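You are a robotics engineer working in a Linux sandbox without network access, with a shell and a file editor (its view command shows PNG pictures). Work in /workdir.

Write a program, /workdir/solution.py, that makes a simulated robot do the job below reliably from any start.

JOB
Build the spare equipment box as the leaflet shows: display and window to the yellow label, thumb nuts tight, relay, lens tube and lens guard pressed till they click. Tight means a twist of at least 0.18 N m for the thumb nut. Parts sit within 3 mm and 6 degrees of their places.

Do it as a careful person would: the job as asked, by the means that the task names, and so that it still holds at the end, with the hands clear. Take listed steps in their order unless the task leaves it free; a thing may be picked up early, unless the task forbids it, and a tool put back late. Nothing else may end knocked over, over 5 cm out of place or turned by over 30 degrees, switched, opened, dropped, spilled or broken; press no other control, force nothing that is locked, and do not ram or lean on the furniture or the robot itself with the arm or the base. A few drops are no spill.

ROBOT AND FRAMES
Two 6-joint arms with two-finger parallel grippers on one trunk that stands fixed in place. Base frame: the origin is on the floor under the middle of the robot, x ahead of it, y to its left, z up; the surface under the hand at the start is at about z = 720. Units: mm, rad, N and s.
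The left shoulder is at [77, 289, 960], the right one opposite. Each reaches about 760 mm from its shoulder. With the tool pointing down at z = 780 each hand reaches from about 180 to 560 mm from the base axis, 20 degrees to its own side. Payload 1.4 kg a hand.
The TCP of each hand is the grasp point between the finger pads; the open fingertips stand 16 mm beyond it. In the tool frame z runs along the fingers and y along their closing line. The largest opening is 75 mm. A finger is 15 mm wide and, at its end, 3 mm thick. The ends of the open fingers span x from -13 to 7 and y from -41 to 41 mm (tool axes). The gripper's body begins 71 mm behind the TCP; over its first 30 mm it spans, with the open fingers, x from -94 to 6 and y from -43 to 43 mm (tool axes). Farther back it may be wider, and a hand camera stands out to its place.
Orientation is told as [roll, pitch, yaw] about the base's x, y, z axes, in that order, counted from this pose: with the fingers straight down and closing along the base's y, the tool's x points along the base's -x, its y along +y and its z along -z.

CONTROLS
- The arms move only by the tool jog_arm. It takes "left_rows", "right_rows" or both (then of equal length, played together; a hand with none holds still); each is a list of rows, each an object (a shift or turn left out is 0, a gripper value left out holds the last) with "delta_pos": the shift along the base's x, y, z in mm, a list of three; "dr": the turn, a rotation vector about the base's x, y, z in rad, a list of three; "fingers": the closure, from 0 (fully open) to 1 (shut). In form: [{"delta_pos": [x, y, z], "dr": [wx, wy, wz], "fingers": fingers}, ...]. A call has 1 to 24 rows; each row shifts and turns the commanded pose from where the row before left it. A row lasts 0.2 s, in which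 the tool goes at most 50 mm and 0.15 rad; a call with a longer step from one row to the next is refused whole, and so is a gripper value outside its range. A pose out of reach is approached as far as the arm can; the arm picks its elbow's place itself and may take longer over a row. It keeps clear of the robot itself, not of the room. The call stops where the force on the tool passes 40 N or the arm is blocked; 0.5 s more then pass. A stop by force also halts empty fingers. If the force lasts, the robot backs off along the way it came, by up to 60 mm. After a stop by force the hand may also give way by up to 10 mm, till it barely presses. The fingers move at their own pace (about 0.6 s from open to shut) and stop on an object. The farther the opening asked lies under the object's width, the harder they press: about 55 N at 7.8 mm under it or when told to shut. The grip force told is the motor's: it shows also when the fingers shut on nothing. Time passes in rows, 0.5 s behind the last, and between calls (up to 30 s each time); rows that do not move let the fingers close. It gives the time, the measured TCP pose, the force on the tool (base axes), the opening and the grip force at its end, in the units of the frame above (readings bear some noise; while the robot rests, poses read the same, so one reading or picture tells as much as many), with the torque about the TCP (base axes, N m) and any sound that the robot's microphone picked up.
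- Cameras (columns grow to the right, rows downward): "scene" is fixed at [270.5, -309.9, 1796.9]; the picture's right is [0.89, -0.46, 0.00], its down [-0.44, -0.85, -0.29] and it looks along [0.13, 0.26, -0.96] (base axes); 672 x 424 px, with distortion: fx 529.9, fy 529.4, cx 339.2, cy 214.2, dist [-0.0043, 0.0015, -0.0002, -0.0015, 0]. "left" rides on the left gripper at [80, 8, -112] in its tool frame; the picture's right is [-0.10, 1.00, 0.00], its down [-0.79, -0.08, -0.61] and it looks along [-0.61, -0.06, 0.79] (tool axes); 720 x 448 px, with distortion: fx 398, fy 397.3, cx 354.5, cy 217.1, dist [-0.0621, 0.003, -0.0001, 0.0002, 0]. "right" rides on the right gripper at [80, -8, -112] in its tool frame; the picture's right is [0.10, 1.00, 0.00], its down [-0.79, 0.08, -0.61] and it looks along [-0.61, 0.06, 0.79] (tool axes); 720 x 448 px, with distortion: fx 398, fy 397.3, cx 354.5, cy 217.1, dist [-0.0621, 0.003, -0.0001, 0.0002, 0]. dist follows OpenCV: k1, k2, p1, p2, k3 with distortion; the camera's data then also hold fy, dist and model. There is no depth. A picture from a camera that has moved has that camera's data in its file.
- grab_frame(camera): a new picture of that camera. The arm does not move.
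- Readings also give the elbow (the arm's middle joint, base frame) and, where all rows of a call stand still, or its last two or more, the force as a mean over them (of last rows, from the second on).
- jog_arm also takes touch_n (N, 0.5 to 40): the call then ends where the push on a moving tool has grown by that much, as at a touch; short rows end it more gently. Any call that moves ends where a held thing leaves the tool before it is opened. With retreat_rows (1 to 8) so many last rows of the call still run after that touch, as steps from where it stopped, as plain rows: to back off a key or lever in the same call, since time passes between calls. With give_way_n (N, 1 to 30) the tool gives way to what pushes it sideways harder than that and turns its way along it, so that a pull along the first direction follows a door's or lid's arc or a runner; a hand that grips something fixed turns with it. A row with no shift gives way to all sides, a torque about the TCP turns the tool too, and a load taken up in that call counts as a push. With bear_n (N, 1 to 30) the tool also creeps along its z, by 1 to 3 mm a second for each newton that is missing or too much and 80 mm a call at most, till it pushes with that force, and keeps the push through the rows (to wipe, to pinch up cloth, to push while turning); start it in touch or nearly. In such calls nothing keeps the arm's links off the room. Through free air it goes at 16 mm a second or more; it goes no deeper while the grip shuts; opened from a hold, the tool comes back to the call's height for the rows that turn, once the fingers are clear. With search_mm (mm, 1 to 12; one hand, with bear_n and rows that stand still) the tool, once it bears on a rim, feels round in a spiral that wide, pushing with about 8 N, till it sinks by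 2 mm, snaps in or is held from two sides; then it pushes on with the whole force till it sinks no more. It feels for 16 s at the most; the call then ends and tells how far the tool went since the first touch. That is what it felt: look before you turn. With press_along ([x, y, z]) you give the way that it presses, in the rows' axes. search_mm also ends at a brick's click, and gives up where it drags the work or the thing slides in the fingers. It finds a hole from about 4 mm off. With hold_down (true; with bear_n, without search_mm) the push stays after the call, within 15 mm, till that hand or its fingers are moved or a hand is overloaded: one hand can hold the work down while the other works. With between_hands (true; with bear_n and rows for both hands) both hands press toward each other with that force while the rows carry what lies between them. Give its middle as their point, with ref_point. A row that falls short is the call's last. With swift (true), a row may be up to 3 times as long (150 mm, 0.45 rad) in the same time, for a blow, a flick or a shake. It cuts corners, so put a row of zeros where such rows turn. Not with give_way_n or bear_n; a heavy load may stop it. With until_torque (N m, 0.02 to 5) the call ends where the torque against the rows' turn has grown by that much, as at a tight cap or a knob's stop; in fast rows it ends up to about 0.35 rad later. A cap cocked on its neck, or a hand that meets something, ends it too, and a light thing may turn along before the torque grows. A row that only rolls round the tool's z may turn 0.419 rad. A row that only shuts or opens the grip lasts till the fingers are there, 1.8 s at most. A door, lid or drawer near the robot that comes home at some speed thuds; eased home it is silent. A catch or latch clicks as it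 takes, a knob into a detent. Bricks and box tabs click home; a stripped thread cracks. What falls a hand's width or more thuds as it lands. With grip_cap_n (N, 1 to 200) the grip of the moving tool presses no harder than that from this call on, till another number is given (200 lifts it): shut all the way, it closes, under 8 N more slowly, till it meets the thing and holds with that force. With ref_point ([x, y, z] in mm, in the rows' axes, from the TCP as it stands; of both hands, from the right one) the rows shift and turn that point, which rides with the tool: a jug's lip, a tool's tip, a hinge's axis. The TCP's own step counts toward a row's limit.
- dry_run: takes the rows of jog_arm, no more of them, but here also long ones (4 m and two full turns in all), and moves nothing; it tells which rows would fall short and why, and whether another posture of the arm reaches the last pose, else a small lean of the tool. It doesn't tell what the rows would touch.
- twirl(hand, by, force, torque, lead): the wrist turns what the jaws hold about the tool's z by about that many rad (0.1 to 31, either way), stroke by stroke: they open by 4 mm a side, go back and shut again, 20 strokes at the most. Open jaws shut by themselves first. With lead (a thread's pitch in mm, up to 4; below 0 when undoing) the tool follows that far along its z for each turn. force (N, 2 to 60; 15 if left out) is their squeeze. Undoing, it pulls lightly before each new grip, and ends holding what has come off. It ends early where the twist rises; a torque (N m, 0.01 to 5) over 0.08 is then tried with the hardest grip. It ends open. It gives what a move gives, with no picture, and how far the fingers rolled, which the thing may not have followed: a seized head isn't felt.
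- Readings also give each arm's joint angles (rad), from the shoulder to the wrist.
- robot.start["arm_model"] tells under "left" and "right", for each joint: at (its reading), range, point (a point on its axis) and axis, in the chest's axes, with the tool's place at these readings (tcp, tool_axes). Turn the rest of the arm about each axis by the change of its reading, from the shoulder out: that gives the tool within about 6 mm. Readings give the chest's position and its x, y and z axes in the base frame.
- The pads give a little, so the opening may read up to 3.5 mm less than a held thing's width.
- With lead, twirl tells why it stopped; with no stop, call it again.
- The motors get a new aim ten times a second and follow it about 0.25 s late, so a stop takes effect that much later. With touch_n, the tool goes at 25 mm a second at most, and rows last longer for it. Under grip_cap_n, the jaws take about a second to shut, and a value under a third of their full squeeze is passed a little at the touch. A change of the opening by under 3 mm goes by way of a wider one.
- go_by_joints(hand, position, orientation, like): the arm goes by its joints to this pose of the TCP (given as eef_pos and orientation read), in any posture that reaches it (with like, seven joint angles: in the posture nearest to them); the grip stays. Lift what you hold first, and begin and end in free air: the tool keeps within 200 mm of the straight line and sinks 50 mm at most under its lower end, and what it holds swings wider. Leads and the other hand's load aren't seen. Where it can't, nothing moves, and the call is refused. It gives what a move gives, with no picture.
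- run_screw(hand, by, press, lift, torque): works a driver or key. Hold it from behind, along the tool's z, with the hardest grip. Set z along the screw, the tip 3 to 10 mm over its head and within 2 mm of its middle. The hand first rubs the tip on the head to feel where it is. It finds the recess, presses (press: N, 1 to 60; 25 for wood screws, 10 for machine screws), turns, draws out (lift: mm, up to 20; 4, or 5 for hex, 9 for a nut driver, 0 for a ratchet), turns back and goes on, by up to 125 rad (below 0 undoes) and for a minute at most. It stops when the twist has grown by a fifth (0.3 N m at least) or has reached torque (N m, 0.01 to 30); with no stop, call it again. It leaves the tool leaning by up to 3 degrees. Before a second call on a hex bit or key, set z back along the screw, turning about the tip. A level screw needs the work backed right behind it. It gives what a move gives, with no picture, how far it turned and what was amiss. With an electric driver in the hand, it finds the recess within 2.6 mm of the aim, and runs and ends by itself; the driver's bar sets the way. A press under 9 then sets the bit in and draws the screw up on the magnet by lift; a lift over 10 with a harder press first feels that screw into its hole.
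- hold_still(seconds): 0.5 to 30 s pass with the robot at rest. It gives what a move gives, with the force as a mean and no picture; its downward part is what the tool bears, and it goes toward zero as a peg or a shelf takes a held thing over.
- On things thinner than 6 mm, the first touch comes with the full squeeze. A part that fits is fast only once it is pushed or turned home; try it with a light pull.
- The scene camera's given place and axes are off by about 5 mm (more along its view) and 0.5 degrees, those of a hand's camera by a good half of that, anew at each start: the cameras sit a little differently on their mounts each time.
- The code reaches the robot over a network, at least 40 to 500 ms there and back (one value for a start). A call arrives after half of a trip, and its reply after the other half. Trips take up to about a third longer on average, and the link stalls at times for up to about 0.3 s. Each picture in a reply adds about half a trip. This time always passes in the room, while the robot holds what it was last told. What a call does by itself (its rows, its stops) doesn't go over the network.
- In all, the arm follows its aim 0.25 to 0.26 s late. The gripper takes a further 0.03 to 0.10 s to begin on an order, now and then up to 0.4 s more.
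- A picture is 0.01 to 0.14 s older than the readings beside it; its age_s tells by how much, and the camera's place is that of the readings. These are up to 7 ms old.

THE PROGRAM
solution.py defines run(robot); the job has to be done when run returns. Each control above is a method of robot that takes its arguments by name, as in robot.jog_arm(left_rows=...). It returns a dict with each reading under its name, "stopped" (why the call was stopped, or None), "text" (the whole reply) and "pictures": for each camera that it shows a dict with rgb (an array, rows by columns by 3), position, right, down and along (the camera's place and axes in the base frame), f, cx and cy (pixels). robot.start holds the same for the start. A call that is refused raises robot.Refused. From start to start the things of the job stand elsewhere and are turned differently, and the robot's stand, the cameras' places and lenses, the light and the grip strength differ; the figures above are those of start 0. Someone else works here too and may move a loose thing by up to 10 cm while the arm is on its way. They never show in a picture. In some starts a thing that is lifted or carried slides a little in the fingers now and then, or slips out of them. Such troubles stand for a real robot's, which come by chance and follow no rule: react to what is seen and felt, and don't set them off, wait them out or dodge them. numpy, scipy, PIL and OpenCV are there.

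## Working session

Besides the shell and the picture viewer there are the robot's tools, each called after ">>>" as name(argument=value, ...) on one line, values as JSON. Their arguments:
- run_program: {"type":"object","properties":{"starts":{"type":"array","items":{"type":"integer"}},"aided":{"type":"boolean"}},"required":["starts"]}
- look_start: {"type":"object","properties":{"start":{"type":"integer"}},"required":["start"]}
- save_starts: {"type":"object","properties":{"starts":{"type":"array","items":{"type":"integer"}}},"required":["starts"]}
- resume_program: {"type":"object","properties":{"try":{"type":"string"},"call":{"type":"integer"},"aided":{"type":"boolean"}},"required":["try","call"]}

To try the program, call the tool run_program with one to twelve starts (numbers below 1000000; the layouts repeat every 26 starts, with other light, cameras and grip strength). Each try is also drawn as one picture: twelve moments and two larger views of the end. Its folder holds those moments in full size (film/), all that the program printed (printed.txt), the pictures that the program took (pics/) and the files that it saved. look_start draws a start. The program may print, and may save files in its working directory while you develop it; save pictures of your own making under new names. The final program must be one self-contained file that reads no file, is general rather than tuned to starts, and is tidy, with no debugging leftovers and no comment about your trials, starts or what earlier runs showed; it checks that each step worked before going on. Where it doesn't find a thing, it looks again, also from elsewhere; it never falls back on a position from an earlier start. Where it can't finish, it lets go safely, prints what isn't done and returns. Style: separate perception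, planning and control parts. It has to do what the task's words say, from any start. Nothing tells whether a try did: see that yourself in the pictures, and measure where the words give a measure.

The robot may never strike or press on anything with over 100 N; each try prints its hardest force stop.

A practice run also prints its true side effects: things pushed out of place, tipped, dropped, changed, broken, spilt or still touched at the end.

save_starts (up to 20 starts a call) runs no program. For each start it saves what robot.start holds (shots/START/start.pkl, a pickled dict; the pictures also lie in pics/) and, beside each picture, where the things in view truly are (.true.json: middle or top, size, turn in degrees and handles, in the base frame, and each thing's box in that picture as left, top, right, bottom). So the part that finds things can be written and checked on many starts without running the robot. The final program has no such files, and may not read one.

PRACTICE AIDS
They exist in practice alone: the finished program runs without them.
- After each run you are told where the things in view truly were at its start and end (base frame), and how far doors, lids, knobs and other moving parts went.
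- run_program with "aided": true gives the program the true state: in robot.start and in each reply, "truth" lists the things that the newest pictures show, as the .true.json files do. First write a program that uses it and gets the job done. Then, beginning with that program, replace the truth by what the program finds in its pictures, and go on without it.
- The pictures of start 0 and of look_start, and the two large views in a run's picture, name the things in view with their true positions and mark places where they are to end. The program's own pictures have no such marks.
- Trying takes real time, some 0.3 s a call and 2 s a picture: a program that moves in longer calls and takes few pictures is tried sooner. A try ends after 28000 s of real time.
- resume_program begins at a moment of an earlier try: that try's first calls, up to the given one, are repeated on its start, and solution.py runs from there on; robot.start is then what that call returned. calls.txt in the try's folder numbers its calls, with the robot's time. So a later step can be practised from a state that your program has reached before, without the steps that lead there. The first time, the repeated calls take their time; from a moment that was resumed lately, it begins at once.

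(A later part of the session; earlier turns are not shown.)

```bash
cd /workdir && cat src/p_hand.py src/s_steps.py dev/e1.py
```

```text
# ======================================================================================
# Control: one hand
# ======================================================================================

ROWS_PER_CALL = 24
# The longest step of a row: mm, rad.
FAST, CARRY, NEAR, SLOW = (45.0, 0.14), (32.0, 0.1), (16.0, 0.06), (4.0, 0.02)
LEAD_IN = np.array([0.012, 0, 0, 0, 0.01, 0.03])


class Trouble(Exception):
    """A step did not go as planned."""


class Missing(Trouble):
    """A part is not where it was believed to be."""

    def __init__(self, thing):
        super().__init__(f"the {thing.kind} is not where it was")
        self.thing = thing


def paced(path, pace):
    """Poses along path(0 to 1) that start and end softly and keep within the pace."""
    poses = [path(share) for share in np.linspace(0, 1, 9)]
    steps = max(max(norm(b.p - a.p) / pace[0], norm(vector_of(b.R @ a.R.T)) / pace[1]) for a, b in zip(poses, poses[1:]))
    count = int(8 * 1.4 * steps) + 1
    times = np.arange(1, count + 1) / count
    return [path(share) for share in 0.3 * times + 0.7 * (1 - np.cos(np.pi * times)) / 2]


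def eased(side, readings):
    """The readings after the first, with more rows wherever a nearly straight elbow would turn fast."""
    joints = [inverse(side, reading) for reading in readings]
    elbows = [STRAIGHT_ELBOW if q is None else q[2] for q in joints]
    rows = []
    for a, b, before, after in zip(readings, readings[1:], elbows, elbows[1:]):
        count = int(abs(after - before) / 0.05) + 1 if min(before, after) < EASY_ELBOW else 1
        rows += [between(a, b, (n + 1) / count) for n in range(count)]
    return rows + rows[-1:] * (2 if min(elbows[-6:]) < EASY_ELBOW else 0)


class Hand:
    """Moves one arm. It is given true poses and works out the readings that belong to them."""

    def __init__(self, robot, side, belief):
        self.robot, self.side, self.belief = robot, side, belief
        self.thing = self.seen_load = None
        self.take(robot.start)
        self.command, self.parked = self.read, False

    def take(self, reply):
        self.read, self.joints = tool_of(self.side, reply), joints_of(self.side, reply)
        self.opening = reply[self.side + "_opening"]
        self.belief.note_joints(self.side, self.joints)

    @property
    def tool(self):
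        return self.belief.true_tool(self.side, self.read, self.joints)

    @property
    def load(self):
        """The held part's pose in the tool's frame."""
        return self.belief.mount(self.side) @ self.seen_load

    def reading_for(self, tool):
        found = self.belief.joints_at(self.side, tool)
        return forward(self.side, found[1]) if found else self.read @ self.tool.inv() @ tool

    def call(self, control, **arguments):
        """Runs one of the robot's own controls, after which the command is where the tool stands."""
        reply = getattr(self.robot, control)(**arguments)
        self.take(reply)
        self.command, self.parked = self.read, False
        return reply

    def play(self, readings, fingers=None, **options):
        """Plays a row for each reading. Gives the last reply."""
        poses = [self.command, *readings]
        rows = [{"delta_pos": (b.p - a.p).tolist(), "dr": vector_of(b.R @ a.R.T).tolist()} for a, b in zip(poses, poses[1:])]
        if fingers is not None:
            rows[0]["fingers"] = float(np.clip(1 - fingers / FULL_OPENING, 0, 1))
        for first in range(0, len(rows), ROWS_PER_CALL):
            reply = self.call("jog_arm", **{self.side + "_rows": rows[first:first + ROWS_PER_CALL]}, **options)
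            if reply["stopped"] or "out of reach" in reply["text"]:
                return reply
        if "bear_n" not in options:
            self.command = poses[-1]
        return reply

    def line(self, start, tool, pace):
        """The readings for a straight move from the reading `start` to the true pose `tool`."""
        q = inverse(self.side, start)
        first = self.belief.true_tool(self.side, start, self.joints if q is None else q)
        return paced(lambda share: self.reading_for(between(first, tool, share)), pace)

    def swing(self, start, tool, pace):
        """The readings for a move in which the joints turn evenly."""
        a, b = inverse(self.side, start), inverse(self.side, self.reading_for(tool))
        if a is None or b is None:
            return self.line(start, tool, pace)
        return paced(lambda share: forward(self.side, a + share * (b - a)), pace)

    def glide(self, readings, fingers=None):
        """A move through free air. A stretched arm is moved gently and given time to come to rest."""
        reply = self.play(eased(self.side, [self.command, *readings]), fingers)
        if reply["stopped"] or norm(self.read.p - readings[-1].p) > 25:
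            raise Trouble(f"the {self.side} hand did not get to its place: {reply['stopped'] or 'out of reach'}")

    def move(self, tool, pace=NEAR, fingers=None):
        self.glide(self.line(self.command, tool, pace), fingers)

    def stroke(self, goal, depth, circling=0.0):
        """Comes down to the reading `goal` and on by depth, always from the same side, as the joints have play.

        With circling the tool goes round while it sinks, so that its load slides over the rim it meets."""
        top = goal.raised(10)
        joints = inverse(self.side, top)
        aside = forward(self.side, joints + LEAD_IN)
        rows = [self.command.raised(max(top.p[2] - self.command.p[2], 0))] * 2 + [aside, aside, between(aside, top, 0.6), top]
        if circling:
            turn = rot_z(joints[0])
            for n in range(36):
                wide, angle = circling * min(n / 3, 1, (35 - n) / 6), n * np.pi / 3.5
                height = np.interp(n, (0, 3, 29, 35), (6, -1, -7.5, -depth))
                rows.append(goal.shifted(turn @ (wide * np.cos(angle), 1.6 * wide * np.sin(angle), height)))
        else:
            rows += [goal.raised(height) for height in np.linspace(10, -depth, int(depth / 3.5) + 4)[1:]]
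        return self.play(rows)

    def travel(self, ends, goal, fingers=None):
        """Up to the first end, across to the second and down to the goal."""
        pace = CARRY if self.thing else FAST
        readings = self.line(self.command, ends[0], pace)
        readings += self.swing(readings[-1], ends[1], pace)
        self.glide(readings + self.line(readings[-1], goal, pace), fingers)

    def set_fingers(self, opening, **options):
        return self.play([self.command] * 2, opening, **options)

    def picture(self):
        data = self.robot.grab_frame(camera=self.side)["pictures"][self.side]
        picture = Picture(data, self.side, self.opening, self.joints)
        mask_gripper(picture, self.belief.mount(self.side))
        self.belief.aim(picture)
        return picture


# ======================================================================================
# Control: the steps of the job
# ======================================================================================

class Builder(Worker):
    """Fits the parts in the leaflet's order."""

    def bring(self, seat):
        """Moves parts about until one for this seat can be taken straight to it."""
        for _ in range(6):
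            options = []
            for thing in [t for t in self.belief.of_kind(seat.kind) if t.where == "table"]:
                room, pose = self.room(thing), seat_pose(self.belief, seat)
                places = grips_at(self.belief, room, thing, pose, BUILD_TILTS, RELEASE_GAPS, seat.entry + 25)
                picks = grips_at(self.belief, room, thing, self.belief.pose(thing))
                move = direct_move(thing, picks, places, pose)
                if move:
                    return move
                options.append((picks[0].cost if picks else np.inf, thing, room, picks, places))
            if not options:
                raise Trouble(f"no {seat.kind} is at hand")
            _, thing, room, picks, places = min(options, key=lambda option: option[0])
            move = table_move(self.belief, room, thing, picks, best_by_key(places))
            if move:
                self.carry(move)
            elif picks and picks[0].blockers:
                self.clear_away(next(iter(picks[0].blockers)))
            else:
                raise Trouble(f"the {seat.kind} is out of reach")
        raise Trouble(f"the {seat.kind} can't be brought to its place")

    def over(self, hand, seat, height):
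        """The tool's pose with its load at this height over the seat."""
        pose = nearest_fit(seat.kind, seat_pose(self.belief, seat), (hand.tool @ hand.load).yaw)
        return self.tool_for(hand, pose.raised(height))

    def height(self, hand, seat):
        return float((hand.tool @ hand.load).p[2] - seat_pose(self.belief, seat).p[2])

    def miss(self, hand, seat):
        pose = hand.tool @ hand.load
        goal = nearest_fit(seat.kind, seat_pose(self.belief, seat), pose.yaw)
        return np.array([*(pose.p - goal.p), np.degrees(wrap(pose.yaw - goal.yaw))])

    def enter(self, hand, seat):
        """Strokes down until the load is past the rim, aiming anew after each stroke that was not."""
        hand.stroke(hand.reading_for(self.over(hand, seat, seat.entry + 3)), 0)
        self.look(hand)
        goal = hand.reading_for(self.over(hand, seat, seat.entry + 3))
        for attempt in range(10):
            hand.stroke(goal, 12, self.circling(seat, attempt))
            self.look(hand)
            miss = self.miss(hand, seat)
            if miss[2] < seat.entry - 2.5:
                if not self.again(seat, attempt):
                    return
                continue
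            pose = hand.tool @ hand.load
            goal = goal.moved(-np.array([*miss[:2], 0, 0, 0, np.radians(miss[3])]) / min(attempt + 2, 3), pose.p - hand.tool.p + hand.read.p)
        raise Trouble(f"the {seat.kind} did not go in")

    def circling(self, seat, attempt):
        return 1.8 * (attempt % 2)

    def again(self, seat, attempt):
        return False

    def lower(self, hand, seat, height, pace=SLOW, **options):
        start = hand.tool
        rise = height - self.height(hand, seat)
        first = hand.reading_for(start)
        shift = hand.command.p - first.p
        readings = [r.shifted(shift * (1, 1, 0)) for r in hand.line(first, start.raised(rise), pace)]
        hand.play(readings, **options)
        return self.height(hand, seat)

    def insist(self, step, *arguments):
        for _ in range(3):
            try:
                return step(*arguments)
            except Missing as missing:
                self.seek(missing.thing, 110)

    def fit(self, seat):
        move = self.bring(seat)
        hand = self.pick(move.thing, move.pick)
        pose = nearest_fit(seat.kind, move.pose, (move.place.tool @ hand.load).yaw)
        self.travel(hand, self.tool_for(hand, pose.raised(seat.entry + 22)))
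        self.look(hand)
        built = [t for t in self.belief.standing() if t.where == "built" or t.kind == "bracket"]
        self.enter(hand, seat)
        if seat.finish == "screw":
            for _ in range(5):
                reply = hand.call("twirl", hand=hand.side, by=31, force=20, torque=0.24, lead=0.8)
                self.miss(hand, seat)
                if reply["stopped"] or "twist" in reply["text"]:
                    break
        else:
            if self.height(hand, seat) > 10:
                self.lower(hand, seat, 6, (8.0, 0.02), touch_n=15)
            self.lower(hand, seat, -4)
            if seat.finish == "click":
                self.miss(hand, seat)
                hand.play([hand.command] * 10, bear_n=25)
        self.belief.loosen(built, 0.7, 0.3)
        self.look(hand)
        self.miss(hand, seat)
        thing, pose = self.release(hand, move.place.opening, "built")
        self.belief.put(thing, nearest_fit(seat.kind, seat_pose(self.belief, seat), pose.yaw), "built", 0.7, 0.5)
        hand.move(hand.tool.raised(max(seat.entry, thing.shape.height - move.pick.hold.floor) + 12))
        self.look(hand)


Builder.again=lambda s,seat,n: n<7 and (seat.kind in('cell',)) or n<3 and (seat.kind in ('plate','gauge','relay','tube') or s.done==0)
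trace(Worker,'pick','put_down','clear_away','pull','park','seek'); trace(Builder,'fit','enter'); trace(Hand,'stroke'); trace(Builder,'bring','miss','lower',result=True); patch_look(Worker)
def run(robot):
    robot=Spy(robot)
    try:
        if RESUME: W=restore(robot)
        else:
            W=Builder(robot); W.done=0; cheat_survey(W); checkpoint(W,'survey')
            W.insist(W.draw_bracket); checkpoint(W,'drawn')
        for seat in [s for step in LEAFLET for s in step][W.done:STOP]:
            W.insist(W.fit,seat); W.done+=1; checkpoint(W,f'{W.done}{seat.kind}')
    except Exception: note(traceback.format_exc()); print('failed')
STOP=20
```

>>> resume_program(try="019_start28", call=154, aided=true)

```text
start 28: the program ran to its end; ended at 683 s after 179 calls; force stops 0; side effects: none; picture: runs/021_start28/film.png
truly, at the start (base frame, mm): stud bracket middle [597.0, -18.0, 771.0], turned -145.0 degrees; damper middle [323.0, 281.0, 727.0], turned 72.0 degrees; spacer sleeve middle [446.0, 238.0, 743.0], turned -166.0 degrees; damper middle [332.0, 14.0, 727.0], turned 136.0 degrees; spacer sleeve middle [483.0, 117.0, 743.0], turned -41.0 degrees; damper middle [372.0, 285.0, 727.0], turned 72.0 degrees; spacer sleeve middle [452.0, 4.0, 743.0], turned -157.0 degrees; damper middle [326.0, -100.0, 727.0], turned 75.0 degrees; spacer sleeve middle [646.0, 136.0, 743.0], turned 175.0 degrees; carrier plate middle [596.0, 250.0, 727.0], turned -94.0 degrees; spare gauge middle [596.0, -362.0, 741.0], turned -98.0 degrees; backup cell middle [537.0, 113.0, 737.0], turned 34.0 degrees; drier cartridge middle [404.0, 46.0, 737.0], turned 73.0 degrees; hood middle [572.0, -215.0, 755.0], turned -174.0 degrees; thumb nut middle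 [410.0, -9.0, 727.0], turned 175.0 degrees; thumb nut middle [435.0, -159.0, 727.0], turned -21.0 degrees
truly, at the end (base frame, mm): stud bracket middle [310.0, 2.0, 771.0], turned 131.0 degrees; damper middle [318.0, -69.0, 747.0], turned 47.0 degrees; spacer sleeve middle [446.0, 238.0, 743.0], turned -166.0 degrees; spacer sleeve middle [483.0, 117.0, 743.0], turned -41.0 degrees; damper middle [378.0, -16.0, 747.0], turned -2.0 degrees; spacer sleeve middle [445.0, -274.0, 743.0], turned 118.0 degrees; damper middle [303.0, 72.0, 747.0], turned 124.0 degrees; spacer sleeve middle [646.0, 136.0, 743.0], turned 175.0 degrees; carrier plate middle [310.0, 3.0, 762.0], turned 131.0 degrees; spare gauge middle [329.0, 20.0, 781.0], turned 130.0 degrees; backup cell middle [537.0, 113.0, 737.0], turned 34.0 degrees; drier cartridge middle [398.0, 150.0, 737.0], turned 85.0 degrees; hood middle [572.0, -215.0, 755.0], turned -174.0 degrees; thumb nut middle [435.0, -159.0, 727.0], turned -21.0 degrees; thumb nut middle [363.0, -134.0, 727.0], turned 87.0 degrees; thumb nut middle [523.0, -412.0, 727.0], turned 16.0 degrees
failed
```

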